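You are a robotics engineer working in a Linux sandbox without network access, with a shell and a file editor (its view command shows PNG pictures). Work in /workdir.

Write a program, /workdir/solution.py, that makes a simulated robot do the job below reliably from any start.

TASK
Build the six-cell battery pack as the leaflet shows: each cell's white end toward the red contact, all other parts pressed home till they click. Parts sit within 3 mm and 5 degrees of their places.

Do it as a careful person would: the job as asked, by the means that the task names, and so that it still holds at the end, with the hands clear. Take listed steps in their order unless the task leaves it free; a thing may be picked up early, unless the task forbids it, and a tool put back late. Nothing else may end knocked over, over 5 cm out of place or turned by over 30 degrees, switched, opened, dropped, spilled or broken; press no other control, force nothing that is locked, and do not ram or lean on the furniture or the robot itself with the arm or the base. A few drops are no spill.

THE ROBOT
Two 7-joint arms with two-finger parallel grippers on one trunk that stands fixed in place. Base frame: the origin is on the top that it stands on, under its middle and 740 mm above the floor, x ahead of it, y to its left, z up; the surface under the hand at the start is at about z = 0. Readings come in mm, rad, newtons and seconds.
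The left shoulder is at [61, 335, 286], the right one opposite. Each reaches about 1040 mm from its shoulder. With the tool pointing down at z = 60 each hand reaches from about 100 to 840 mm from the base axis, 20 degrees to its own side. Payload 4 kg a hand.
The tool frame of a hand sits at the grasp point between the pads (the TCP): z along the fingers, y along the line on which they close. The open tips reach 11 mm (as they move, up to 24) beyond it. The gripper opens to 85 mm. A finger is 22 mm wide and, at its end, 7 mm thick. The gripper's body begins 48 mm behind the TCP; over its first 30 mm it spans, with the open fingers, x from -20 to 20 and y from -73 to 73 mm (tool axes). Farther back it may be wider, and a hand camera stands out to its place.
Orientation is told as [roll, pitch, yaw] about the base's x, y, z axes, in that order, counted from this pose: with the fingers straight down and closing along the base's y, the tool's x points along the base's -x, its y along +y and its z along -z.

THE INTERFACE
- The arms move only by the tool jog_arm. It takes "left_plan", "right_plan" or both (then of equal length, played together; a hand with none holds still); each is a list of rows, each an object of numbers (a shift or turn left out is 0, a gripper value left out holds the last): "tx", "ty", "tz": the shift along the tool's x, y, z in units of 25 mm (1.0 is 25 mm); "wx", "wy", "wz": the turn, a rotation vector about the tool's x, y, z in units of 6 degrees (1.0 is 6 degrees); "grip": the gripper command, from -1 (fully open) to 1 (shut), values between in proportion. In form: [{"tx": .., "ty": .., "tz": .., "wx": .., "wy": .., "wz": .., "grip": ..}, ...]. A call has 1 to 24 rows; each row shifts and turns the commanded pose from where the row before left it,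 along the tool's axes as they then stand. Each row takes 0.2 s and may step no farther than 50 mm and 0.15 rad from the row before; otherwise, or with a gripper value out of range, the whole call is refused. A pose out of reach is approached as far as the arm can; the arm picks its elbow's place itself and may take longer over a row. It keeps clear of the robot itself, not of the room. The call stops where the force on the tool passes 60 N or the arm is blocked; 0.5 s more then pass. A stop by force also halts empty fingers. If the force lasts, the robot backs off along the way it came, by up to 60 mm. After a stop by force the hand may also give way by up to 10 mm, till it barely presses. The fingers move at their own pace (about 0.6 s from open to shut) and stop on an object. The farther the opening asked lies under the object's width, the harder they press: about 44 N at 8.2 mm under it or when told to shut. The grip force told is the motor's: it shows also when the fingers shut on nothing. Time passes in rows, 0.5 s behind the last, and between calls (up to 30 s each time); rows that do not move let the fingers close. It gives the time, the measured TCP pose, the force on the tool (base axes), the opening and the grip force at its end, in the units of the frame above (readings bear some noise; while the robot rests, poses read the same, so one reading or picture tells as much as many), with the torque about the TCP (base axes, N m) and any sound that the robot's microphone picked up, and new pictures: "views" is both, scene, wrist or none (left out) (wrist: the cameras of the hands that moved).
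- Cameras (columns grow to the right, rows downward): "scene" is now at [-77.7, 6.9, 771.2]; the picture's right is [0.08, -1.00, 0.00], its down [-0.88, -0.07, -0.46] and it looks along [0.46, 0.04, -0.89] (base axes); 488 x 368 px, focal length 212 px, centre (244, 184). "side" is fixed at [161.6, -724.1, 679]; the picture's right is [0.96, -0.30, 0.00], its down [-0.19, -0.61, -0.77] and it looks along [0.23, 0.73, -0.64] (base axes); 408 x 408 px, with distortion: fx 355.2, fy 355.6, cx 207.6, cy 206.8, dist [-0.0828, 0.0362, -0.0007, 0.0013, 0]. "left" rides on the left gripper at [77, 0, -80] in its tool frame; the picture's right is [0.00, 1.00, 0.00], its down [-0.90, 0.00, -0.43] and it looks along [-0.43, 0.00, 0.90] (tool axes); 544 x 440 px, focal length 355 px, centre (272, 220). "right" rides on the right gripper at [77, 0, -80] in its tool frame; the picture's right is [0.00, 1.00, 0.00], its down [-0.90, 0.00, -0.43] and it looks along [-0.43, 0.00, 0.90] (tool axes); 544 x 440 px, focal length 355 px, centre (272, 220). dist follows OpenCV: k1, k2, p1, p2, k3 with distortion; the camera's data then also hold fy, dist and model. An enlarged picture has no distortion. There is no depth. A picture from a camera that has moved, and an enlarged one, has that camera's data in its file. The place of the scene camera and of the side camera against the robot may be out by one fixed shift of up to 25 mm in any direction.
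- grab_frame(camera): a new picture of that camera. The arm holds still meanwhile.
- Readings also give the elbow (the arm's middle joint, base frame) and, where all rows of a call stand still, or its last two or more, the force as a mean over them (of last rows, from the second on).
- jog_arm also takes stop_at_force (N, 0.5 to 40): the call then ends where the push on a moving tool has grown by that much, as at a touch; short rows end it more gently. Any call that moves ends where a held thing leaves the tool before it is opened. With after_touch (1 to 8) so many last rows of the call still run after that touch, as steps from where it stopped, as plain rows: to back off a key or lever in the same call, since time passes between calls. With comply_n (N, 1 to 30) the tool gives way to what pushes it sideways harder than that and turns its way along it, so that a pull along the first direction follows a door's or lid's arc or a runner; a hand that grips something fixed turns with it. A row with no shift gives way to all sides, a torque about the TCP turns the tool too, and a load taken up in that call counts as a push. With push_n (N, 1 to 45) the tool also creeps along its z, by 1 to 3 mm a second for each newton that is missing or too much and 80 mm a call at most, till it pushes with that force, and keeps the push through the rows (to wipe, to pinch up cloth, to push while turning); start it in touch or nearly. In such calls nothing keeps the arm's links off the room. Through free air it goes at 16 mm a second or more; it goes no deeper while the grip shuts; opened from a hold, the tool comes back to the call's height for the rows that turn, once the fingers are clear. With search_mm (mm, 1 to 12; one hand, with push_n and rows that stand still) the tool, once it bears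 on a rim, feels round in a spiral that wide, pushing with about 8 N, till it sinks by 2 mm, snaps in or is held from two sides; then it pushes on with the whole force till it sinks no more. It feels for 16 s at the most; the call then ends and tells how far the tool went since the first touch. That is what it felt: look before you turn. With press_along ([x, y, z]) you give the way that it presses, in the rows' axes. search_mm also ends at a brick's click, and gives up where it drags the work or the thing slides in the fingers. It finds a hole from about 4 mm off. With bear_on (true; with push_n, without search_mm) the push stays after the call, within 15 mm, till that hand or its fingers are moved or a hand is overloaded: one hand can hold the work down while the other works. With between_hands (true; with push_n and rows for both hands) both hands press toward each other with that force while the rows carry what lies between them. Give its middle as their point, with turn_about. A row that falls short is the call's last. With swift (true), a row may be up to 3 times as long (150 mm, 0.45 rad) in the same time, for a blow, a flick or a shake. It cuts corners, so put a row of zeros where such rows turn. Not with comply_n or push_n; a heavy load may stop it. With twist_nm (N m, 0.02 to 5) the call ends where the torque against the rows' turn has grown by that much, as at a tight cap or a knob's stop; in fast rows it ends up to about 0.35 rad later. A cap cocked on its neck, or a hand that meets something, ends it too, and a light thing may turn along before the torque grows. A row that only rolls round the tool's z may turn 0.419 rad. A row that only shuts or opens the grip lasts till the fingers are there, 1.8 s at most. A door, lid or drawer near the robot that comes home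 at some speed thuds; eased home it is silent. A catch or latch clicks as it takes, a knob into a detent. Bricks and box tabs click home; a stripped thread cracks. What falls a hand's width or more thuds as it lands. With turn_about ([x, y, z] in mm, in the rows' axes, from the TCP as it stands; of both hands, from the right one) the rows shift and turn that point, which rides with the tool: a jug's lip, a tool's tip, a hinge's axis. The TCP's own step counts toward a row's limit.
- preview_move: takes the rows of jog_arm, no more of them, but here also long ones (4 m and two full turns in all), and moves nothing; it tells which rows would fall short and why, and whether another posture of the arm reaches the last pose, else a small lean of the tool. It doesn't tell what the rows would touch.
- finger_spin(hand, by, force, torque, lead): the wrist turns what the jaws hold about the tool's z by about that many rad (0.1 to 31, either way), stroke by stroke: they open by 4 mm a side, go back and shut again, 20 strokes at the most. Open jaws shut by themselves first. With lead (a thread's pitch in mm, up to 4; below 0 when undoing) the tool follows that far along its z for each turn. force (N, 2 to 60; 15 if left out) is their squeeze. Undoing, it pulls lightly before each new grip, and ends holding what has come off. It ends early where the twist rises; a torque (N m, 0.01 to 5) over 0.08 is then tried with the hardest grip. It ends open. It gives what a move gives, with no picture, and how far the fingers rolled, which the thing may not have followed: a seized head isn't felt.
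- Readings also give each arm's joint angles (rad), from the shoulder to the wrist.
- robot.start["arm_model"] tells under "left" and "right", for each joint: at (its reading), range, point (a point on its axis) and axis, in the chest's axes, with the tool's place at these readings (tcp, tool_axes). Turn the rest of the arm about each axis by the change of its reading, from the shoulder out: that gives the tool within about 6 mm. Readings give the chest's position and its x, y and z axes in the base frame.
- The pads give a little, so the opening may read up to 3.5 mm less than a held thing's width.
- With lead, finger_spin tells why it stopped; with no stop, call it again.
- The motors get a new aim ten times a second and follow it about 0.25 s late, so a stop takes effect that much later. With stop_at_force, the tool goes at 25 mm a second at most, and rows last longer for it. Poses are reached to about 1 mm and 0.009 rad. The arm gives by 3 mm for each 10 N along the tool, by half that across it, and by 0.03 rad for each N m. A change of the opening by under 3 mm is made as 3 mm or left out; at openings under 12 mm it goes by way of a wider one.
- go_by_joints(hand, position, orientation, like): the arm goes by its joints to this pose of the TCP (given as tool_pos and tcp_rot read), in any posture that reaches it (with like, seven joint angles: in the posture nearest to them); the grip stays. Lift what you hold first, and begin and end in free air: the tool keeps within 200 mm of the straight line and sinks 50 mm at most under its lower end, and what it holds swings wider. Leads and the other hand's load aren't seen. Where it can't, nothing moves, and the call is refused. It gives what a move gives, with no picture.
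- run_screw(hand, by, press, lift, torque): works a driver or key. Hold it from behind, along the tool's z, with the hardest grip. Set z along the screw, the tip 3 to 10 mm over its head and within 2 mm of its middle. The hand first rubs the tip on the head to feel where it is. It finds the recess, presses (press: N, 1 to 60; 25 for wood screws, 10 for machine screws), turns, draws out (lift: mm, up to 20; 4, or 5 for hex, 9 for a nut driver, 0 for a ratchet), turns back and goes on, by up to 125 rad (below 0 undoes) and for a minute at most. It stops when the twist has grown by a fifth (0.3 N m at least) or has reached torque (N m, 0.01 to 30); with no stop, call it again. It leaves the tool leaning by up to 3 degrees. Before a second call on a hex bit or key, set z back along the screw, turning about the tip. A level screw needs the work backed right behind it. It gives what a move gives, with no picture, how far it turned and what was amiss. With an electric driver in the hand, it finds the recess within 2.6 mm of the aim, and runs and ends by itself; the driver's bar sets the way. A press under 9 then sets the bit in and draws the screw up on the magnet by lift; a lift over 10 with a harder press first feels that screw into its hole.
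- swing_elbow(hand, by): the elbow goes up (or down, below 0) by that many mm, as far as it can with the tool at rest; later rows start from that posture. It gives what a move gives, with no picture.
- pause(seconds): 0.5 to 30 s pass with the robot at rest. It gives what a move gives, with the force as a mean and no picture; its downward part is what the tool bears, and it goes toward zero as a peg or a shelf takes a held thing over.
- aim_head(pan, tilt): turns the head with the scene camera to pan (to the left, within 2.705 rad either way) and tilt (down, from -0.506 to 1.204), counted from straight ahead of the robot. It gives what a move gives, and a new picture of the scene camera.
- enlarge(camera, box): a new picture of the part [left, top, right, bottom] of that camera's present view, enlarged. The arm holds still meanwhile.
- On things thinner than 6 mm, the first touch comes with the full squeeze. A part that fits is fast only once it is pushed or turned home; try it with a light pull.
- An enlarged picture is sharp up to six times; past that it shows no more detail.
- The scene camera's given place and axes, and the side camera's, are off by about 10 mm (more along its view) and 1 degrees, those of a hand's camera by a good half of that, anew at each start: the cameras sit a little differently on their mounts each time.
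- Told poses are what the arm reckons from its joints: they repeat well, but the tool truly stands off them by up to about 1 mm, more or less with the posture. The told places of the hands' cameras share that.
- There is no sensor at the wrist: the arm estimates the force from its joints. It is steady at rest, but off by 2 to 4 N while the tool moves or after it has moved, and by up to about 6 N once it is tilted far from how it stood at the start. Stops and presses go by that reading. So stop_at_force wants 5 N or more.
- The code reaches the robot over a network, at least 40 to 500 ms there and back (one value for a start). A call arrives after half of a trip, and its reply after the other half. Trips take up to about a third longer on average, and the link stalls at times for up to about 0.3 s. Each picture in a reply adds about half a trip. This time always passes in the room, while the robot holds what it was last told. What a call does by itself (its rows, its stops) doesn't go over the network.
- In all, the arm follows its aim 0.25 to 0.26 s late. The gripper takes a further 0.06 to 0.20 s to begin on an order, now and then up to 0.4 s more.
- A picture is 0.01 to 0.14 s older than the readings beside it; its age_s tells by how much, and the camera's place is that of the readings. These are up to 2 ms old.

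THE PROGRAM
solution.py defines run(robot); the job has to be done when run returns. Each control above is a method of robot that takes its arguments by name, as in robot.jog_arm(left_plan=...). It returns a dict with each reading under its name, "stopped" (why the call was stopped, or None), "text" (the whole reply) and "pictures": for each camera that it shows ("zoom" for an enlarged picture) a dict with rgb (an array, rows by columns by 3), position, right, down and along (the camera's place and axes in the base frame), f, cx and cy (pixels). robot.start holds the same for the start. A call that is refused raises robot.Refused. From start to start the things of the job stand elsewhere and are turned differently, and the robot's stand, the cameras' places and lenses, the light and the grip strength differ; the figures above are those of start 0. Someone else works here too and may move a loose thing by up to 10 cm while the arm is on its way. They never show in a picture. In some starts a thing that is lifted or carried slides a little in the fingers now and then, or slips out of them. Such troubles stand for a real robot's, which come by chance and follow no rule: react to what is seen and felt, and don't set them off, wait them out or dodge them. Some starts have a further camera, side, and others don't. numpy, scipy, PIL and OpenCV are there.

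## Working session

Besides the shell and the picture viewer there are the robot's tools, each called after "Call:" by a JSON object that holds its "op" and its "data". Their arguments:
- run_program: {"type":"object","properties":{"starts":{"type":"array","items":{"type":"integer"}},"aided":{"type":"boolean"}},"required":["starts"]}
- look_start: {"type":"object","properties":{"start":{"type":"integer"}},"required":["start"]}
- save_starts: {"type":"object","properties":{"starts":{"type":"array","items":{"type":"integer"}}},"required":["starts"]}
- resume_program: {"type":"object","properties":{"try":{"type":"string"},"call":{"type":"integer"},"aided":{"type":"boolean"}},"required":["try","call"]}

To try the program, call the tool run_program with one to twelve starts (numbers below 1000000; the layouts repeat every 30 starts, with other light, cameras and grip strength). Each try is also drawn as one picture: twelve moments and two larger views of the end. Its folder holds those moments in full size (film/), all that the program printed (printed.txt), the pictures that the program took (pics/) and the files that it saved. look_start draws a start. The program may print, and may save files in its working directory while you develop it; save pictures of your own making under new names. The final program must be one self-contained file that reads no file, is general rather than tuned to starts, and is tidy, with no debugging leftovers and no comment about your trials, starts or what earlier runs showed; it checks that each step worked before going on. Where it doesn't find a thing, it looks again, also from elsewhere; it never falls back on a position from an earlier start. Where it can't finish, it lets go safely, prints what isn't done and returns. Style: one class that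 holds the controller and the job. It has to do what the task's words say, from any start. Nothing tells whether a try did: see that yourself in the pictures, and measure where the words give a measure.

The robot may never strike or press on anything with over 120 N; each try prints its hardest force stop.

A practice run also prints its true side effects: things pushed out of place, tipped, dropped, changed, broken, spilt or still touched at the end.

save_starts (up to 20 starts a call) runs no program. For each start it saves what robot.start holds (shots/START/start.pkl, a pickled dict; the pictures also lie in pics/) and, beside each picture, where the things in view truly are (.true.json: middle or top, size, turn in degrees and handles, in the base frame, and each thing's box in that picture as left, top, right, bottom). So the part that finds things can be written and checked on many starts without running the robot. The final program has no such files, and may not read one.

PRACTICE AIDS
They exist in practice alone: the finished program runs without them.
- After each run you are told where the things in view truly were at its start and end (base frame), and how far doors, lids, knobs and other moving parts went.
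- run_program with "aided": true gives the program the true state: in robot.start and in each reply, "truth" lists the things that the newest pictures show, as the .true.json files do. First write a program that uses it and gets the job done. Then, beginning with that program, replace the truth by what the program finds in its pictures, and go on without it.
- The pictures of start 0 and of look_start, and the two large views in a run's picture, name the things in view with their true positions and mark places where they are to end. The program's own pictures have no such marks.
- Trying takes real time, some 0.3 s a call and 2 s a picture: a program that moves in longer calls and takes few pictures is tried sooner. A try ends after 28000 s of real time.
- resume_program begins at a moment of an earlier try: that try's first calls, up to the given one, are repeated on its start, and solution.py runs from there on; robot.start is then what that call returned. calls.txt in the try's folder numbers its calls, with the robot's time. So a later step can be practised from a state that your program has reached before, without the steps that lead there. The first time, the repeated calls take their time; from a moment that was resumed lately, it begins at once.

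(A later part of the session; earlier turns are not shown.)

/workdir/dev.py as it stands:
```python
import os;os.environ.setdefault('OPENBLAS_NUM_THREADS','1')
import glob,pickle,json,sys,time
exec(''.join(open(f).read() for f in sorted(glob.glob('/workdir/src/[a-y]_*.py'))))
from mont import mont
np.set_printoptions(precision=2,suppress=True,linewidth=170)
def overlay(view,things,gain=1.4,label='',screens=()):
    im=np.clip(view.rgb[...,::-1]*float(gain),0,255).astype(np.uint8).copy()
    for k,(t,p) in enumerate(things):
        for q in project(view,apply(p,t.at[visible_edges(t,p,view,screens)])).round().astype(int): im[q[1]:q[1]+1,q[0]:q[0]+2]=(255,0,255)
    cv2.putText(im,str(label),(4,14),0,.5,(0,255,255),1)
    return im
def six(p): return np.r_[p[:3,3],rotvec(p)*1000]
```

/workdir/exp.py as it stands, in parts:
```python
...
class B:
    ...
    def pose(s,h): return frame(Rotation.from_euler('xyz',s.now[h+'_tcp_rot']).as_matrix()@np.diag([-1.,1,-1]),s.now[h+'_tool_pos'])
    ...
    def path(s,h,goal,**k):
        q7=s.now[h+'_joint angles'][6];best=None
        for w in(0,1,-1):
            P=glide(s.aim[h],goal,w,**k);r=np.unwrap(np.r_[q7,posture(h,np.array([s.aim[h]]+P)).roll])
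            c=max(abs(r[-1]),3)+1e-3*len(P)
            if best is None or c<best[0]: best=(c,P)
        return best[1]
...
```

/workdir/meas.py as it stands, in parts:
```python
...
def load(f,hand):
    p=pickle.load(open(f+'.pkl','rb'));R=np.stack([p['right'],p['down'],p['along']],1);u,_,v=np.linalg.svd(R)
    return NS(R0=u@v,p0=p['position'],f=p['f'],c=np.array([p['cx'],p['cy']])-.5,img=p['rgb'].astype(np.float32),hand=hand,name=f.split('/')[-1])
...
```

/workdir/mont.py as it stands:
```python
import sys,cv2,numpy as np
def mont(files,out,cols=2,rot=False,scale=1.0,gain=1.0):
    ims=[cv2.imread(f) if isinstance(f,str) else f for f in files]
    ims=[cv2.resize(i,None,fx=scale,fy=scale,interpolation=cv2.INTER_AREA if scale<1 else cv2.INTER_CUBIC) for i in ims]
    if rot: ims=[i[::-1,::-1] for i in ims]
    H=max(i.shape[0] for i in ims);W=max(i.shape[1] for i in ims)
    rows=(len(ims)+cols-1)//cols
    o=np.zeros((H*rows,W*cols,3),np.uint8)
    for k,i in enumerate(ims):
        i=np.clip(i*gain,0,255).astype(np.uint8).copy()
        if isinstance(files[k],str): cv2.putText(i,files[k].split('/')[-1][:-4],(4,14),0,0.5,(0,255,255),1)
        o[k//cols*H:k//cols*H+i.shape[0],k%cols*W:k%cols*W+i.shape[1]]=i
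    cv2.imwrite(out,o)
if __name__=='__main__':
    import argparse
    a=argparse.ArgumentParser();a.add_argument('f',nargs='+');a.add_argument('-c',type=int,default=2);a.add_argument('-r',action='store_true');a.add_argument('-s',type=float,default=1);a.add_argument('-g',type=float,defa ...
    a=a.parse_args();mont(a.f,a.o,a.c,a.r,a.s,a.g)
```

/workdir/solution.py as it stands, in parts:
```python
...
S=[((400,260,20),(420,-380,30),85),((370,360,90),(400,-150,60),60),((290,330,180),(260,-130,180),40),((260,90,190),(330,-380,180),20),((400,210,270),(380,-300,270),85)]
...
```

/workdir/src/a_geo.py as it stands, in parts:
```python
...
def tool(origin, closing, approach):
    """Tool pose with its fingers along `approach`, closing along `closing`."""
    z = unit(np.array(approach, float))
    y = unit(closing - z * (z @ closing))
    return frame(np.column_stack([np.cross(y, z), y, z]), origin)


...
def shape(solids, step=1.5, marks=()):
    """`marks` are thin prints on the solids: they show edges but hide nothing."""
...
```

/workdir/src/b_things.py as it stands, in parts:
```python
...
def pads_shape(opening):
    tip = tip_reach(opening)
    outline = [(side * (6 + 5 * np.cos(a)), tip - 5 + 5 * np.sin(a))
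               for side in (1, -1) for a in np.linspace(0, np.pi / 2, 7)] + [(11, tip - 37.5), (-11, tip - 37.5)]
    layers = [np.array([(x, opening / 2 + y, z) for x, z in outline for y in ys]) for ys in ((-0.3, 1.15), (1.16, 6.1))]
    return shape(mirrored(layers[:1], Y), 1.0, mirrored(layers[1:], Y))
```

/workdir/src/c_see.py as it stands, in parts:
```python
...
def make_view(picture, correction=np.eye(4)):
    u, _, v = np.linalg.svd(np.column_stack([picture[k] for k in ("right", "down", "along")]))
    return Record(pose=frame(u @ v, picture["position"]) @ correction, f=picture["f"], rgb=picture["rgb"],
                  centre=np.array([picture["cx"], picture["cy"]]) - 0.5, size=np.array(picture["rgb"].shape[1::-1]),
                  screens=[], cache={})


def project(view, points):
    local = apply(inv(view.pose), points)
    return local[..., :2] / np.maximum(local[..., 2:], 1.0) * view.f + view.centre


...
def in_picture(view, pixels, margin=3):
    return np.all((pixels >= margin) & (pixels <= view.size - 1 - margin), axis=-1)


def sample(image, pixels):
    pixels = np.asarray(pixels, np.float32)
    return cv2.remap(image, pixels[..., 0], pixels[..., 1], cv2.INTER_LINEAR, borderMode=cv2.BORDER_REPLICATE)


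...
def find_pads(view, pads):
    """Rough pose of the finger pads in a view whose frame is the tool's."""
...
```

Call:
{"op": "run_program", "data": {"starts": [5,6,9,13,16,17,18,19,21,22,24,29]}}

```text
start 5: the program ran to its end; ended at 23 s after 6 calls; force stops 0; side effects: none; picture: runs/012_start5/film.png
truly, at the start (base frame, mm): lithium cell middle [310.0, 286.0, 17.0], turned -87.0 degrees; lithium cell middle [358.0, 288.0, 17.0], turned 93.0 degrees; lithium cell middle [406.0, 290.0, 17.0], turned -87.0 degrees; lithium cell middle [314.0, 194.0, 17.0], turned 93.0 degrees; lithium cell middle [362.0, 196.0, 17.0], turned 93.0 degrees; lithium cell middle [410.0, 198.0, 17.0], turned -87.0 degrees; blue contact bridge middle [555.0, -178.0, 3.0], turned 176.0 degrees; red contact bridge middle [561.0, -404.0, 3.0], turned -55.0 degrees; white contact bridge middle [307.0, 70.0, 3.0], turned 37.0 degrees; white contact bridge middle [295.0, -319.0, 3.0], turned 149.0 degrees; protection board middle [503.0, -88.0, 21.0], turned -89.0 degrees; yellow fuse middle [187.0, 12.0, 3.0], turned 30.0 degrees; white thermal switch middle [368.0, -46.0, 8.0], turned -179.0 degrees; battery lid middle [203.0, -92.0, 7.0], turned -105.0 degrees; locking pin middle [538.0, -262.0, 7.0], turned -16.0 degrees; locking pin middle [185.0, -297.0, 7.0], turned 124.0 degrees
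truly, at the end (base frame, mm): lithium cell middle [310.0, 286.0, 17.0], turned -87.0 degrees; lithium cell middle [358.0, 288.0, 17.0], turned 93.0 degrees; lithium cell middle [406.0, 290.0, 17.0], turned -87.0 degrees; lithium cell middle [314.0, 194.0, 17.0], turned 93.0 degrees; lithium cell middle [362.0, 196.0, 17.0], turned 93.0 degrees; lithium cell middle [410.0, 198.0, 17.0], turned -87.0 degrees; blue contact bridge middle [555.0, -178.0, 3.0], turned 176.0 degrees; red contact bridge middle [561.0, -404.0, 3.0], turned -55.0 degrees; white contact bridge middle [307.0, 70.0, 3.0], turned 37.0 degrees; white contact bridge middle [295.0, -319.0, 3.0], turned 149.0 degrees; protection board middle [503.0, -88.0, 21.0], turned -89.0 degrees; yellow fuse middle [187.0, 12.0, 3.0], turned 30.0 degrees; white thermal switch middle [368.0, -46.0, 8.0], turned -179.0 degrees; battery lid middle [203.0, -92.0, 7.0], turned -105.0 degrees; locking pin middle [538.0, -262.0, 7.0], turned -16.0 degrees; locking pin middle [185.0, -297.0, 7.0], turned 124.0 degrees

start 6: the program ran to its end; ended at 24 s after 6 calls; force stops 0; side effects: none; picture: runs/012_start6/film.png
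truly, at the start (base frame, mm): lithium cell middle [363.0, 321.0, 17.0], turned -80.0 degrees; lithium cell middle [410.0, 329.0, 17.0], turned 100.0 degrees; lithium cell middle [457.0, 338.0, 17.0], turned -80.0 degrees; lithium cell middle [379.0, 230.0, 17.0], turned 100.0 degrees; lithium cell middle [427.0, 238.0, 17.0], turned 100.0 degrees; lithium cell middle [474.0, 247.0, 17.0], turned -80.0 degrees; blue contact bridge middle [551.0, -110.0, 9.0], turned -6.0 degrees; red contact bridge middle [175.0, -98.0, 3.0], turned -16.0 degrees; white contact bridge middle [204.0, -29.0, 3.0], turned 68.0 degrees; white contact bridge middle [523.0, -110.0, 15.0], turned -157.0 degrees; protection board middle [475.0, -88.0, 8.0], turned -89.0 degrees; yellow fuse middle [522.0, -399.0, 3.0], turned 16.0 degrees; white thermal switch middle [366.0, -160.0, 9.0], turned -180.0 degrees; battery lid middle [300.0, -35.0, 7.0], turned -88.0 degrees; locking pin middle [535.0, -310.0, 7.0], turned 169.0 degrees; locking pin middle [528.0, -245.0, 7.0], turned -80.0 degrees
truly, at the end (base frame, mm): lithium cell middle [363.0, 321.0, 17.0], turned -80.0 degrees; lithium cell middle [410.0, 329.0, 17.0], turned 100.0 degrees; lithium cell middle [457.0, 338.0, 17.0], turned -80.0 degrees; lithium cell middle [379.0, 230.0, 17.0], turned 100.0 degrees; lithium cell middle [427.0, 238.0, 17.0], turned 100.0 degrees; lithium cell middle [474.0, 247.0, 17.0], turned -80.0 degrees; blue contact bridge middle [551.0, -110.0, 9.0], turned -6.0 degrees; red contact bridge middle [175.0, -98.0, 3.0], turned -16.0 degrees; white contact bridge middle [204.0, -29.0, 3.0], turned 68.0 degrees; white contact bridge middle [523.0, -110.0, 15.0], turned -157.0 degrees; protection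 board middle [475.0, -88.0, 8.0], turned -89.0 degrees; yellow fuse middle [522.0, -399.0, 3.0], turned 16.0 degrees; white thermal switch middle [366.0, -160.0, 9.0], turned -180.0 degrees; battery lid middle [300.0, -35.0, 7.0], turned -88.0 degrees; locking pin middle [535.0, -310.0, 7.0], turned 169.0 degrees; locking pin middle [528.0, -245.0, 7.0], turned -80.0 degrees

start 9: the program ran to its end; ended at 22 s after 6 calls; force stops 0; side effects: none; picture: runs/012_start9/film.png
truly, at the start (base frame, mm): lithium cell middle [392.0, 365.0, 17.0], turned -91.0 degrees; lithium cell middle [440.0, 364.0, 17.0], turned 89.0 degrees; lithium cell middle [488.0, 363.0, 17.0], turned -91.0 degrees; lithium cell middle [390.0, 273.0, 17.0], turned 89.0 degrees; lithium cell middle [438.0, 272.0, 17.0], turned 89.0 degrees; lithium cell middle [486.0, 271.0, 17.0], turned -91.0 degrees; blue contact bridge middle [284.0, -223.0, 3.0], turned 164.0 degrees; red contact bridge middle [199.0, -284.0, 3.0], turned -37.0 degrees; white contact bridge middle [362.0, -112.0, 7.0], turned -173.0 degrees; white contact bridge middle [628.0, -246.0, 3.0], turned -80.0 degrees; protection board middle [517.0, 87.0, 21.0], turned -94.0 degrees; yellow fuse middle [568.0, -304.0, 3.0], turned 13.0 degrees; white thermal switch middle [207.0, 69.0, 3.0], turned 22.0 degrees; battery lid middle [300.0, 15.0, 7.0], turned -88.0 degrees; locking pin middle [512.0, -160.0, 7.0], turned 38.0 degrees; locking pin middle [518.0, -227.0, 7.0], turned -40.0 degrees
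truly, at the end (base frame, mm): lithium cell middle [392.0, 365.0, 17.0], turned -91.0 degrees; lithium cell middle [440.0, 364.0, 17.0], turned 89.0 degrees; lithium cell middle [488.0, 363.0, 17.0], turned -91.0 degrees; lithium cell middle [390.0, 273.0, 17.0], turned 89.0 degrees; lithium cell middle [438.0, 272.0, 17.0], turned 89.0 degrees; lithium cell middle [486.0, 271.0, 17.0], turned -91.0 degrees; blue contact bridge middle [284.0, -223.0, 3.0], turned 164.0 degrees; red contact bridge middle [199.0, -284.0, 3.0], turned -37.0 degrees; white contact bridge middle [362.0, -112.0, 7.0], turned -173.0 degrees; white contact bridge middle [628.0, -246.0, 3.0], turned -80.0 degrees; protection board middle [517.0, 87.0, 21.0], turned -94.0 degrees; yellow fuse middle [568.0, -304.0, 3.0], turned 13.0 degrees; white thermal switch middle [207.0, 69.0, 3.0], turned 22.0 degrees; battery lid middle [300.0, 15.0, 7.0], turned -88.0 degrees; locking pin middle [512.0, -160.0, 7.0], turned 38.0 degrees; locking pin middle [518.0, -227.0, 7.0], turned -40.0 degrees

start 13: the program ran to its end; ended at 25 s after 6 calls; force stops 0; side effects: none; picture: runs/012_start13/film.png
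truly, at the start (base frame, mm): lithium cell middle [356.0, 320.0, 17.0], turned -102.0 degrees; lithium cell middle [403.0, 309.0, 17.0], turned 78.0 degrees; lithium cell middle [450.0, 299.0, 17.0], turned -102.0 degrees; lithium cell middle [336.0, 230.0, 17.0], turned 78.0 degrees; lithium cell middle [383.0, 220.0, 17.0], turned 78.0 degrees; lithium cell middle [430.0, 209.0, 17.0], turned -102.0 degrees; blue contact bridge middle [163.0, -235.0, 3.0], turned -13.0 degrees; red contact bridge middle [136.0, -58.0, 3.0], turned 50.0 degrees; white contact bridge middle [266.0, -371.0, 3.0], turned -177.0 degrees; white contact bridge middle [184.0, -341.0, 3.0], turned 93.0 degrees; protection board middle [507.0, -9.0, 4.0], turned 90.0 degrees; yellow fuse middle [451.0, -224.0, 3.0], turned 68.0 degrees; white thermal switch middle [445.0, -69.0, 9.0], turned 170.0 degrees; battery lid middle [255.0, -42.0, 7.0], turned -89.0 degrees; locking pin middle [138.0, -114.0, 7.0], turned 51.0 degrees; locking pin middle [500.0, -284.0, 7.0], turned 37.0 degrees
truly, at the end (base frame, mm): lithium cell middle [356.0, 320.0, 17.0], turned -102.0 degrees; lithium cell middle [403.0, 309.0, 17.0], turned 78.0 degrees; lithium cell middle [450.0, 299.0, 17.0], turned -102.0 degrees; lithium cell middle [336.0, 230.0, 17.0], turned 78.0 degrees; lithium cell middle [383.0, 220.0, 17.0], turned 78.0 degrees; lithium cell middle [430.0, 209.0, 17.0], turned -102.0 degrees; blue contact bridge middle [163.0, -235.0, 3.0], turned -13.0 degrees; red contact bridge middle [136.0, -58.0, 3.0], turned 50.0 degrees; white contact bridge middle [266.0, -371.0, 3.0], turned -177.0 degrees; white contact bridge middle [184.0, -341.0, 3.0], turned 93.0 degrees; protection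 board middle [507.0, -9.0, 4.0], turned 90.0 degrees; yellow fuse middle [451.0, -224.0, 3.0], turned 68.0 degrees; white thermal switch middle [445.0, -69.0, 9.0], turned 170.0 degrees; battery lid middle [255.0, -42.0, 7.0], turned -89.0 degrees; locking pin middle [138.0, -114.0, 7.0], turned 51.0 degrees; locking pin middle [500.0, -284.0, 7.0], turned 37.0 degrees

start 16: the program ran to its end; ended at 22 s after 6 calls; force stops 0; side effects: none; picture: runs/012_start16/film.png
truly, at the start (base frame, mm): lithium cell middle [247.0, 289.0, 17.0], turned -69.0 degrees; lithium cell middle [292.0, 306.0, 17.0], turned 111.0 degrees; lithium cell middle [337.0, 323.0, 17.0], turned -69.0 degrees; lithium cell middle [279.0, 203.0, 17.0], turned 111.0 degrees; lithium cell middle [324.0, 220.0, 17.0], turned 111.0 degrees; lithium cell middle [369.0, 237.0, 17.0], turned -69.0 degrees; blue contact bridge middle [360.0, -74.0, 8.0], turned 180.0 degrees; red contact bridge middle [489.0, 20.0, 3.0], turned 14.0 degrees; white contact bridge middle [370.0, -206.0, 3.0], turned -88.0 degrees; white contact bridge middle [530.0, -241.0, 3.0], turned -83.0 degrees; protection board middle [533.0, -47.0, 21.0], turned -89.0 degrees; yellow fuse middle [494.0, -82.0, 3.0], turned -44.0 degrees; white thermal switch middle [557.0, -368.0, 3.0], turned 157.0 degrees; battery lid middle [199.0, -17.0, 7.0], turned -48.0 degrees; locking pin middle [263.0, -256.0, 7.0], turned -41.0 degrees; locking pin middle [306.0, -179.0, 7.0], turned 19.0 degrees
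truly, at the end (base frame, mm): lithium cell middle [247.0, 289.0, 17.0], turned -69.0 degrees; lithium cell middle [292.0, 306.0, 17.0], turned 111.0 degrees; lithium cell middle [337.0, 323.0, 17.0], turned -69.0 degrees; lithium cell middle [279.0, 203.0, 17.0], turned 111.0 degrees; lithium cell middle [324.0, 220.0, 17.0], turned 111.0 degrees; lithium cell middle [369.0, 237.0, 17.0], turned -69.0 degrees; blue contact bridge middle [360.0, -74.0, 8.0], turned 180.0 degrees; red contact bridge middle [489.0, 20.0, 3.0], turned 14.0 degrees; white contact bridge middle [370.0, -206.0, 3.0], turned -88.0 degrees; white contact bridge middle [530.0, -241.0, 3.0], turned -83.0 degrees; protection board middle [533.0, -47.0, 21.0], turned -89.0 degrees; yellow fuse middle [494.0, -82.0, 3.0], turned -44.0 degrees; white thermal switch middle [557.0, -368.0, 3.0], turned 157.0 degrees; battery lid middle [199.0, -17.0, 7.0], turned -48.0 degrees; locking pin middle [263.0, -256.0, 7.0], turned -41.0 degrees; locking pin middle [306.0, -179.0, 7.0], turned 19.0 degrees

start 17: the program ran to its end; ended at 26 s after 6 calls; force stops 0; side effects: none; picture: runs/012_start17/film.png
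truly, at the start (base frame, mm): lithium cell middle [261.0, 316.0, 17.0], turned -81.0 degrees; lithium cell middle [308.0, 324.0, 17.0], turned 99.0 degrees; lithium cell middle [356.0, 331.0, 17.0], turned -81.0 degrees; lithium cell middle [275.0, 226.0, 17.0], turned 99.0 degrees; lithium cell middle [322.0, 233.0, 17.0], turned 99.0 degrees; lithium cell middle [370.0, 240.0, 17.0], turned -81.0 degrees; blue contact bridge middle [476.0, -138.0, 9.0], turned 0.0 degrees; red contact bridge middle [590.0, -389.0, 3.0], turned 138.0 degrees; white contact bridge middle [253.0, -208.0, 3.0], turned 43.0 degrees; white contact bridge middle [327.0, -196.0, 3.0], turned 58.0 degrees; protection board middle [518.0, 66.0, 21.0], turned -92.0 degrees; yellow fuse middle [522.0, -132.0, 3.0], turned 6.0 degrees; white thermal switch middle [601.0, -327.0, 3.0], turned 0.0 degrees; battery lid middle [304.0, 4.0, 7.0], turned -81.0 degrees; contact block middle [405.0, -315.0, 8.0], turned -90.0 degrees; board holder middle [518.0, 66.0, 6.0], turned -92.0 degrees
truly, at the end (base frame, mm): lithium cell middle [261.0, 316.0, 17.0], turned -81.0 degrees; lithium cell middle [308.0, 324.0, 17.0], turned 99.0 degrees; lithium cell middle [356.0, 331.0, 17.0], turned -81.0 degrees; lithium cell middle [275.0, 226.0, 17.0], turned 99.0 degrees; lithium cell middle [322.0, 233.0, 17.0], turned 99.0 degrees; lithium cell middle [370.0, 240.0, 17.0], turned -81.0 degrees; blue contact bridge middle [476.0, -138.0, 9.0], turned 0.0 degrees; red contact bridge middle [590.0, -389.0, 3.0], turned 138.0 degrees; white contact bridge middle [253.0, -208.0, 3.0], turned 43.0 degrees; white contact bridge middle [327.0, -196.0, 3.0], turned 58.0 degrees; protection board middle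 [518.0, 66.0, 21.0], turned -92.0 degrees; yellow fuse middle [522.0, -132.0, 3.0], turned 6.0 degrees; white thermal switch middle [601.0, -327.0, 3.0], turned 0.0 degrees; battery lid middle [304.0, 4.0, 7.0], turned -81.0 degrees; locking pin middle [268.0, -381.0, 7.0], turned -173.0 degrees; contact block middle [405.0, -315.0, 8.0], turned -90.0 degrees

start 18: the program ran to its end; ended at 24 s after 6 calls; force stops 0; side effects: none; picture: runs/012_start18/film.png
truly, at the start (base frame, mm): lithium cell middle [333.0, 379.0, 17.0], turned -93.0 degrees; lithium cell middle [381.0, 376.0, 17.0], turned 87.0 degrees; lithium cell middle [429.0, 374.0, 17.0], turned -93.0 degrees; lithium cell middle [329.0, 287.0, 17.0], turned 87.0 degrees; lithium cell middle [377.0, 284.0, 17.0], turned 87.0 degrees; lithium cell middle [424.0, 282.0, 17.0], turned -93.0 degrees; blue contact bridge middle [414.0, -176.0, 3.0], turned -114.0 degrees; red contact bridge middle [542.0, -324.0, 3.0], turned 134.0 degrees; white contact bridge middle [379.0, 2.0, 7.0], turned 11.0 degrees; white contact bridge middle [50.0, -86.0, 3.0], turned -120.0 degrees; protection board middle [441.0, 28.0, 21.0], turned -92.0 degrees; yellow fuse middle [478.0, -275.0, 3.0], turned -90.0 degrees; white thermal switch middle [235.0, -147.0, 3.0], turned 22.0 degrees; battery lid middle [203.0, 46.0, 7.0], turned -85.0 degrees; locking pin middle [432.0, -327.0, 7.0], turned 91.0 degrees; battery leaflet middle [579.0, 15.0, 133.0], turned -90.0 degrees
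truly, at the end (base frame, mm): lithium cell middle [333.0, 379.0, 17.0], turned -93.0 degrees; lithium cell middle [381.0, 376.0, 17.0], turned 87.0 degrees; lithium cell middle [429.0, 374.0, 17.0], turned -93.0 degrees; lithium cell middle [329.0, 287.0, 17.0], turned 87.0 degrees; lithium cell middle [377.0, 284.0, 17.0], turned 87.0 degrees; lithium cell middle [424.0, 282.0, 17.0], turned -93.0 degrees; blue contact bridge middle [414.0, -176.0, 3.0], turned -114.0 degrees; red contact bridge middle [542.0, -324.0, 3.0], turned 134.0 degrees; white contact bridge middle [379.0, 2.0, 7.0], turned 11.0 degrees; white contact bridge middle [50.0, -86.0, 3.0], turned -120.0 degrees; protection board middle [441.0, 28.0, 21.0], turned -92.0 degrees; yellow fuse middle [478.0, -275.0, 3.0], turned -90.0 degrees; white thermal switch middle [235.0, -147.0, 3.0], turned 22.0 degrees; battery lid middle [203.0, 46.0, 7.0], turned -85.0 degrees; locking pin middle [432.0, -327.0, 7.0], turned 91.0 degrees; contact block middle [305.0, -265.0, 8.0], turned -90.0 degrees

start 19: the program ran to its end; ended at 25 s after 6 calls; force stops 0; side effects: none; picture: runs/012_start19/film.png
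truly, at the start (base frame, mm): lithium cell middle [352.0, 364.0, 17.0], turned -87.0 degrees; lithium cell middle [400.0, 366.0, 17.0], turned 93.0 degrees; lithium cell middle [448.0, 369.0, 17.0], turned -87.0 degrees; lithium cell middle [356.0, 272.0, 17.0], turned 93.0 degrees; lithium cell middle [404.0, 275.0, 17.0], turned 93.0 degrees; lithium cell middle [452.0, 277.0, 17.0], turned -87.0 degrees; blue contact bridge middle [179.0, -172.0, 3.0], turned 21.0 degrees; red contact bridge middle [358.0, -384.0, 3.0], turned -70.0 degrees; white contact bridge middle [434.0, 54.0, 3.0], turned 164.0 degrees; white contact bridge middle [526.0, -289.0, 3.0], turned 20.0 degrees; protection board middle [477.0, 2.0, 21.0], turned -89.0 degrees; yellow fuse middle [256.0, -24.0, 3.0], turned 48.0 degrees; white thermal switch middle [283.0, 109.0, 3.0], turned 92.0 degrees; battery lid middle [131.0, 83.0, 7.0], turned -85.0 degrees; locking pin middle [220.0, -116.0, 7.0], turned -151.0 degrees; locking pin middle [469.0, -183.0, 7.0], turned -171.0 degrees
truly, at the end (base frame, mm): lithium cell middle [352.0, 364.0, 17.0], turned -87.0 degrees; lithium cell middle [400.0, 366.0, 17.0], turned 93.0 degrees; lithium cell middle [448.0, 369.0, 17.0], turned -87.0 degrees; lithium cell middle [356.0, 272.0, 17.0], turned 93.0 degrees; lithium cell middle [404.0, 275.0, 17.0], turned 93.0 degrees; lithium cell middle [452.0, 277.0, 17.0], turned -87.0 degrees; blue contact bridge middle [179.0, -172.0, 3.0], turned 21.0 degrees; red contact bridge middle [358.0, -384.0, 3.0], turned -70.0 degrees; white contact bridge middle [434.0, 54.0, 3.0], turned 164.0 degrees; white contact bridge middle [526.0, -289.0, 3.0], turned 20.0 degrees; protection board middle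 [477.0, 2.0, 21.0], turned -89.0 degrees; yellow fuse middle [256.0, -24.0, 3.0], turned 48.0 degrees; white thermal switch middle [283.0, 109.0, 3.0], turned 92.0 degrees; battery lid middle [131.0, 83.0, 7.0], turned -85.0 degrees; locking pin middle [220.0, -116.0, 7.0], turned -151.0 degrees; locking pin middle [469.0, -183.0, 7.0], turned -171.0 degrees

start 21: the program ran to its end; ended at 22 s after 6 calls; force stops 0; side effects: none; picture: runs/012_start21/film.png
truly, at the start (base frame, mm): lithium cell middle [262.0, 361.0, 17.0], turned -59.0 degrees; lithium cell middle [303.0, 386.0, 17.0], turned 121.0 degrees; lithium cell middle [344.0, 411.0, 17.0], turned -59.0 degrees; lithium cell middle [310.0, 282.0, 17.0], turned 121.0 degrees; lithium cell middle [351.0, 307.0, 17.0], turned 121.0 degrees; lithium cell middle [392.0, 332.0, 17.0], turned -59.0 degrees; blue contact bridge middle [535.0, -36.0, 8.0], turned 4.0 degrees; red contact bridge middle [523.0, -175.0, 3.0], turned 68.0 degrees; white contact bridge middle [332.0, 56.0, 3.0], turned 35.0 degrees; white contact bridge middle [262.0, -306.0, 3.0], turned -96.0 degrees; protection board middle [506.0, 187.0, 13.0], turned -96.0 degrees; yellow fuse middle [294.0, -133.0, 3.0], turned 164.0 degrees; white thermal switch middle [260.0, -8.0, 3.0], turned -18.0 degrees; battery lid middle [168.0, 69.0, 7.0], turned -104.0 degrees; locking pin middle [298.0, -53.0, 7.0], turned 55.0 degrees; locking pin middle [342.0, -31.0, 7.0], turned -106.0 degrees
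truly, at the end (base frame, mm): lithium cell middle [262.0, 361.0, 17.0], turned -59.0 degrees; lithium cell middle [303.0, 386.0, 17.0], turned 121.0 degrees; lithium cell middle [344.0, 411.0, 17.0], turned -59.0 degrees; lithium cell middle [310.0, 282.0, 17.0], turned 121.0 degrees; lithium cell middle [351.0, 307.0, 17.0], turned 121.0 degrees; lithium cell middle [392.0, 332.0, 17.0], turned -59.0 degrees; blue contact bridge middle [535.0, -36.0, 8.0], turned 4.0 degrees; red contact bridge middle [523.0, -175.0, 3.0], turned 68.0 degrees; white contact bridge middle [332.0, 56.0, 3.0], turned 35.0 degrees; white contact bridge middle [262.0, -306.0, 3.0], turned -96.0 degrees; protection board middle [506.0, 187.0, 13.0], turned -96.0 degrees; yellow fuse middle [294.0, -133.0, 3.0], turned 164.0 degrees; white thermal switch middle [260.0, -8.0, 3.0], turned -18.0 degrees; battery lid middle [168.0, 69.0, 7.0], turned -104.0 degrees; locking pin middle [298.0, -53.0, 7.0], turned 55.0 degrees; locking pin middle [342.0, -31.0, 7.0], turned -106.0 degrees

start 22: the program ran to its end; ended at 14 s after 5 calls; force stops 0; side effects: none; picture: runs/012_start22/film.png
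truly, at the start (base frame, mm): lithium cell middle [260.0, 305.0, 17.0], turned -83.0 degrees; lithium cell middle [308.0, 311.0, 17.0], turned 97.0 degrees; lithium cell middle [355.0, 318.0, 17.0], turned -83.0 degrees; lithium cell middle [272.0, 214.0, 17.0], turned 97.0 degrees; lithium cell middle [320.0, 220.0, 17.0], turned 97.0 degrees; lithium cell middle [367.0, 226.0, 17.0], turned -83.0 degrees; blue contact bridge middle [465.0, -171.0, 10.0], turned -90.0 degrees; red contact bridge middle [313.0, -415.0, 3.0], turned 87.0 degrees; white contact bridge middle [175.0, -333.0, 3.0], turned 143.0 degrees; white contact bridge middle [524.0, -346.0, 3.0], turned -14.0 degrees; protection board middle [445.0, 63.0, 8.0], turned -94.0 degrees; yellow fuse middle [505.0, -21.0, 3.0], turned -92.0 degrees; white thermal switch middle [582.0, -334.0, 3.0], turned -82.0 degrees; battery lid middle [238.0, 7.0, 7.0], turned -113.0 degrees; locking pin middle [212.0, -404.0, 7.0], turned -172.0 degrees; locking pin middle [242.0, -188.0, 7.0], turned -107.0 degrees
truly, at the end (base frame, mm): lithium cell middle [260.0, 305.0, 17.0], turned -83.0 degrees; lithium cell middle [308.0, 311.0, 17.0], turned 97.0 degrees; lithium cell middle [355.0, 318.0, 17.0], turned -83.0 degrees; lithium cell middle [272.0, 214.0, 17.0], turned 97.0 degrees; lithium cell middle [320.0, 220.0, 17.0], turned 97.0 degrees; lithium cell middle [367.0, 226.0, 17.0], turned -83.0 degrees; blue contact bridge middle [465.0, -171.0, 10.0], turned -90.0 degrees; red contact bridge middle [313.0, -415.0, 3.0], turned 87.0 degrees; white contact bridge middle [175.0, -333.0, 3.0], turned 143.0 degrees; white contact bridge middle [524.0, -346.0, 3.0], turned -14.0 degrees; protection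 board middle [445.0, 63.0, 8.0], turned -94.0 degrees; yellow fuse middle [505.0, -21.0, 3.0], turned -92.0 degrees; white thermal switch middle [582.0, -334.0, 3.0], turned -82.0 degrees; battery lid middle [238.0, 7.0, 7.0], turned -113.0 degrees; locking pin middle [212.0, -404.0, 7.0], turned -172.0 degrees; locking pin middle [242.0, -188.0, 7.0], turned -107.0 degrees

start 24: the program ran to its end; ended at 23 s after 6 calls; force stops 0; side effects: none; picture: runs/012_start24/film.png
truly, at the start (base frame, mm): lithium cell middle [322.0, 410.0, 17.0], turned -77.0 degrees; lithium cell middle [369.0, 421.0, 17.0], turned 103.0 degrees; lithium cell middle [415.0, 432.0, 17.0], turned -77.0 degrees; lithium cell middle [343.0, 320.0, 17.0], turned 103.0 degrees; lithium cell middle [390.0, 331.0, 17.0], turned 103.0 degrees; lithium cell middle [437.0, 343.0, 17.0], turned -77.0 degrees; blue contact bridge middle [142.0, -288.0, 3.0], turned -168.0 degrees; red contact bridge middle [539.0, -186.0, 3.0], turned -132.0 degrees; white contact bridge middle [242.0, -89.0, 3.0], turned -62.0 degrees; white contact bridge middle [486.0, -50.0, 8.0], turned -7.0 degrees; protection board middle [471.0, 33.0, 21.0], turned -98.0 degrees; yellow fuse middle [303.0, -103.0, 3.0], turned -84.0 degrees; white thermal switch middle [226.0, -204.0, 3.0], turned -174.0 degrees; battery lid middle [207.0, 116.0, 7.0], turned -98.0 degrees; locking pin middle [461.0, -245.0, 7.0], turned -21.0 degrees; locking pin middle [201.0, -134.0, 7.0], turned 9.0 degrees
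truly, at the end (base frame, mm): lithium cell middle [322.0, 410.0, 17.0], turned -77.0 degrees; lithium cell middle [369.0, 421.0, 17.0], turned 103.0 degrees; lithium cell middle [415.0, 432.0, 17.0], turned -77.0 degrees; lithium cell middle [343.0, 320.0, 17.0], turned 103.0 degrees; lithium cell middle [390.0, 331.0, 17.0], turned 103.0 degrees; lithium cell middle [437.0, 343.0, 17.0], turned -77.0 degrees; blue contact bridge middle [142.0, -288.0, 3.0], turned -168.0 degrees; red contact bridge middle [539.0, -186.0, 3.0], turned -132.0 degrees; white contact bridge middle [242.0, -89.0, 3.0], turned -62.0 degrees; white contact bridge middle [486.0, -50.0, 8.0], turned -7.0 degrees; protection board middle [471.0, 33.0, 21.0], turned -98.0 degrees; yellow fuse middle [303.0, -103.0, 3.0], turned -84.0 degrees; white thermal switch middle [226.0, -204.0, 3.0], turned -174.0 degrees; battery lid middle [207.0, 116.0, 7.0], turned -98.0 degrees; locking pin middle [461.0, -245.0, 7.0], turned -21.0 degrees; locking pin middle [201.0, -134.0, 7.0], turned 9.0 degrees

start 29: the program ran to its end; ended at 17 s after 5 calls; force stops 0; side effects: none; picture: runs/012_start29/film.png
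truly, at the start (base frame, mm): lithium cell middle [374.0, 336.0, 17.0], turned -94.0 degrees; lithium cell middle [422.0, 333.0, 17.0], turned 86.0 degrees; lithium cell middle [470.0, 329.0, 17.0], turned -94.0 degrees; lithium cell middle [367.0, 245.0, 17.0], turned 86.0 degrees; lithium cell middle [415.0, 241.0, 17.0], turned 86.0 degrees; lithium cell middle [463.0, 237.0, 17.0], turned -94.0 degrees; blue contact bridge middle [285.0, -380.0, 3.0], turned 97.0 degrees; red contact bridge middle [291.0, -41.0, 3.0], turned 103.0 degrees; white contact bridge middle [322.0, -190.0, 3.0], turned 28.0 degrees; white contact bridge middle [514.0, -346.0, 3.0], turned -148.0 degrees; protection board middle [535.0, 19.0, 9.0], turned 87.0 degrees; yellow fuse middle [303.0, 83.0, 3.0], turned -67.0 degrees; white thermal switch middle [285.0, -296.0, 3.0], turned 53.0 degrees; battery lid middle [196.0, -176.0, 7.0], turned 83.0 degrees; locking pin middle [573.0, -302.0, 7.0], turned 141.0 degrees; locking pin middle [432.0, -423.0, 7.0], turned 92.0 degrees
truly, at the end (base frame, mm): lithium cell middle [374.0, 336.0, 17.0], turned -94.0 degrees; lithium cell middle [422.0, 333.0, 17.0], turned 86.0 degrees; lithium cell middle [470.0, 329.0, 17.0], turned -94.0 degrees; lithium cell middle [367.0, 245.0, 17.0], turned 86.0 degrees; lithium cell middle [415.0, 241.0, 17.0], turned 86.0 degrees; lithium cell middle [463.0, 237.0, 17.0], turned -94.0 degrees; blue contact bridge middle [285.0, -380.0, 3.0], turned 97.0 degrees; red contact bridge middle [291.0, -41.0, 3.0], turned 103.0 degrees; white contact bridge middle [322.0, -190.0, 3.0], turned 28.0 degrees; white contact bridge middle [514.0, -346.0, 3.0], turned -148.0 degrees; protection board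 middle [535.0, 19.0, 9.0], turned 87.0 degrees; yellow fuse middle [303.0, 83.0, 3.0], turned -67.0 degrees; white thermal switch middle [285.0, -296.0, 3.0], turned 53.0 degrees; battery lid middle [196.0, -176.0, 7.0], turned 83.0 degrees; locking pin middle [573.0, -302.0, 7.0], turned 141.0 degrees; locking pin middle [432.0, -423.0, 7.0], turned 92.0 degrees
```

```bash
cd /workdir; cat > data.py <<'E'
from dev import *
def files(): return {int(f.split('start')[1].split('/')[0]):f for f in sorted(glob.glob('/workdir/runs/01[12]_start*/survey.pkl'))}
def truth(n): return json.load(open(f'/workdir/shots/{n%30}/pics/000_scene.true.json'))['things']
E
cat > /tmp/cal.py <<'E'
import sys;sys.path.insert(0,'/workdir')
from data import *
out={}
for n,f in sorted(files().items()):
    P=pickle.load(open(f,'rb'))
    for h in HANDS:
        t=time.time()
        V=[make_view(p) for p in P if p['hand']==h];S=[pads_shape(p['opening']) for p in P if p['hand']==h]
        m=[inv(p['tool'])@v.pose for p,v in zip([p for p in P if p['hand']==h],V)]
        for v in V: v.pose=MOUNT.copy()
        p0,q0=find_pads(V[3],S[3])
        p,q=fit(S,p0,V,(1,.7,.5,.4),(3,3,3,.02,.02,.02))
        out[n,h]=inv(p)@MOUNT
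        print(n,h[0],six(inv(MOUNT)@out[n,h]),round(q0,2),round(q,2),six(inv(p0)@p),round(time.time()-t,1), np.abs([six(inv(MOUNT)@x) for x in m[1:]]).max(0)[[0,2,4]])
pickle.dump(out,open('/workdir/v/mounts.pkl','wb'))
E
python /tmp/cal.py | head -14
```

```text
0 l [ 6.05  0.23 19.94  2.2   4.04 -6.29] 0.77 0.77 [-0.48 -0.05  0.19  0.46  0.69  1.84] 0.7 [0.4  0.28 1.35]
0 r [ 0.22  3.12  3.19  3.89  7.3  -7.29] 0.83 0.66 [-0.88 -0.01  1.1   0.86  0.75  3.05] 0.6 [0.43 0.41 1.46]
3 l [-1.6   2.43  6.09 -6.36 -0.64 -4.76] 0.85 0.86 [-0.48 -0.    0.58 -0.21  3.69  0.47] 0.6 [0.62 0.51 1.35]
3 r [ -3.25  -1.84 -11.07   4.1   -8.79   4.84] 0.81 0.78 [-0.42  0.05  0.48 -0.38 -2.47 -1.81] 0.6 [0.24 0.33 1.04]
5 l [ 2.05 -2.71 -1.65  3.93  2.33 -4.11] 0.83 0.73 [-0.68 -0.05  0.63  0.67 -2.53  1.85] 0.6 [0.6  0.63 2.63]
5 r [ 2.52  2.54 -6.84 -4.94 -0.77  6.32] 0.87 0.82 [-0.51  0.01  0.79 -0.01  6.01 -0.64] 0.6 [0.69 0.53 2.42]
6 l [  0.09  -4.23 -12.23   1.56  -9.93  -4.69] 0.83 0.77 [-0.6  -0.04  0.69 -2.96 -0.56 -0.66] 0.6 [0.68 3.35 0.85]
6 r [  1.42  -1.6   11.41   8.93  12.06 -10.02] 0.83 0.69 [-0.83 -0.01  0.56  1.35 -6.07  6.03] 0.6 [0.54 0.42 1.13]
9 l [  2.79  -2.54 -10.72  10.95   2.14  -4.79] 0.84 0.8 [-0.66 -0.03  0.53  0.39 -7.39  0.45] 0.6 [0.62 0.6  1.92]
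9 r [ 2.19  2.89  8.57 -1.15 -2.87  7.24] 0.83 0.61 [-0.61 -0.04  0.64  0.57  0.89 -0.01] 0.6 [0.51 0.73 3.03]
13 l [-1.67 -3.06 -1.87 10.66 -7.31  1.74] 0.86 0.83 [-0.04  0.01 -0.1  -1.03 -6.53 -0.87] 0.6 [0.68 0.15 1.29]
13 r [-0.88  0.24 -0.18 -6.7   4.07  2.43] 0.83 0.69 [-0.31  0.01  0.61  1.72  6.52  1.53] 0.6 [0.22 0.56 1.31]
16 l [ 3.17  7.1  -3.08 -2.88 -9.67 -1.96] 0.85 0.81 [-0.4  -0.07  0.64 -1.75  3.24  0.26] 0.6 [0.57 0.52 1.78]
16 r [ -1.31  -1.83  -1.74 -15.54  -3.32   4.05] 0.84 0.79 [-0.35  0.05  0.78  1.07 13.03 -1.83] 0.6 [0.83 0.25 1.54]
```

```bash
cd /workdir; cat >> data.py <<'E'
MO=pickle.load(open('/workdir/v/mounts.pkl','rb'))
def views(n):
    out=[]
    for p in pickle.load(open(files()[n],'rb')):
        v=make_view(p);v.tool=v.pose@inv(MOUNT);v.pose=v.tool@MO[n,p['hand']];v.opening=p['opening'];v.hand=p['hand'];out.append(v)
    return out
def ortho(v,xs,ys,z):
    G=np.stack([*np.meshgrid(xs,ys,indexing='ij'),np.full((len(xs),len(ys)),z)],-1);u=project(v,G)
    return sample(v.rgb,u),in_picture(v,u)&(u[...,1]<300)
E
python - <<'E'
from data import *
ims=[]
for n in (0,3,5,6,9,13,16,17,18,19,21,22,24,29):
    V=views(n);c=[t['centre'] for t in truth(n) if 'board' in t['name'] and 'holder' not in t['name']][0]
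    xs=c[0]+80-np.arange(0,260,.8);ys=230-np.arange(0,490,.8)
    best=np.zeros((len(xs),len(ys),3),np.uint8);sc=np.full(best.shape[:2],1e9)
    for v in V:
        im,ok=ortho(v,xs,ys,8);d=np.hypot(xs[:,None]-v.pose[0,3],ys[None]-v.pose[1,3])*.3+np.hypot(xs.mean()-v.pose[0,3],ys.mean()-v.pose[1,3])+1e9*~ok
        best[d<sc]=im[d<sc];sc=np.minimum(sc,d)
    best=best[...,::-1].copy();cv2.putText(best,str(n),(4,20),0,.7,(0,255,255),2);ims.append(best)
mont(ims,'v/a.png',3,gain=1.15)
E
```

```text
(no output)
```

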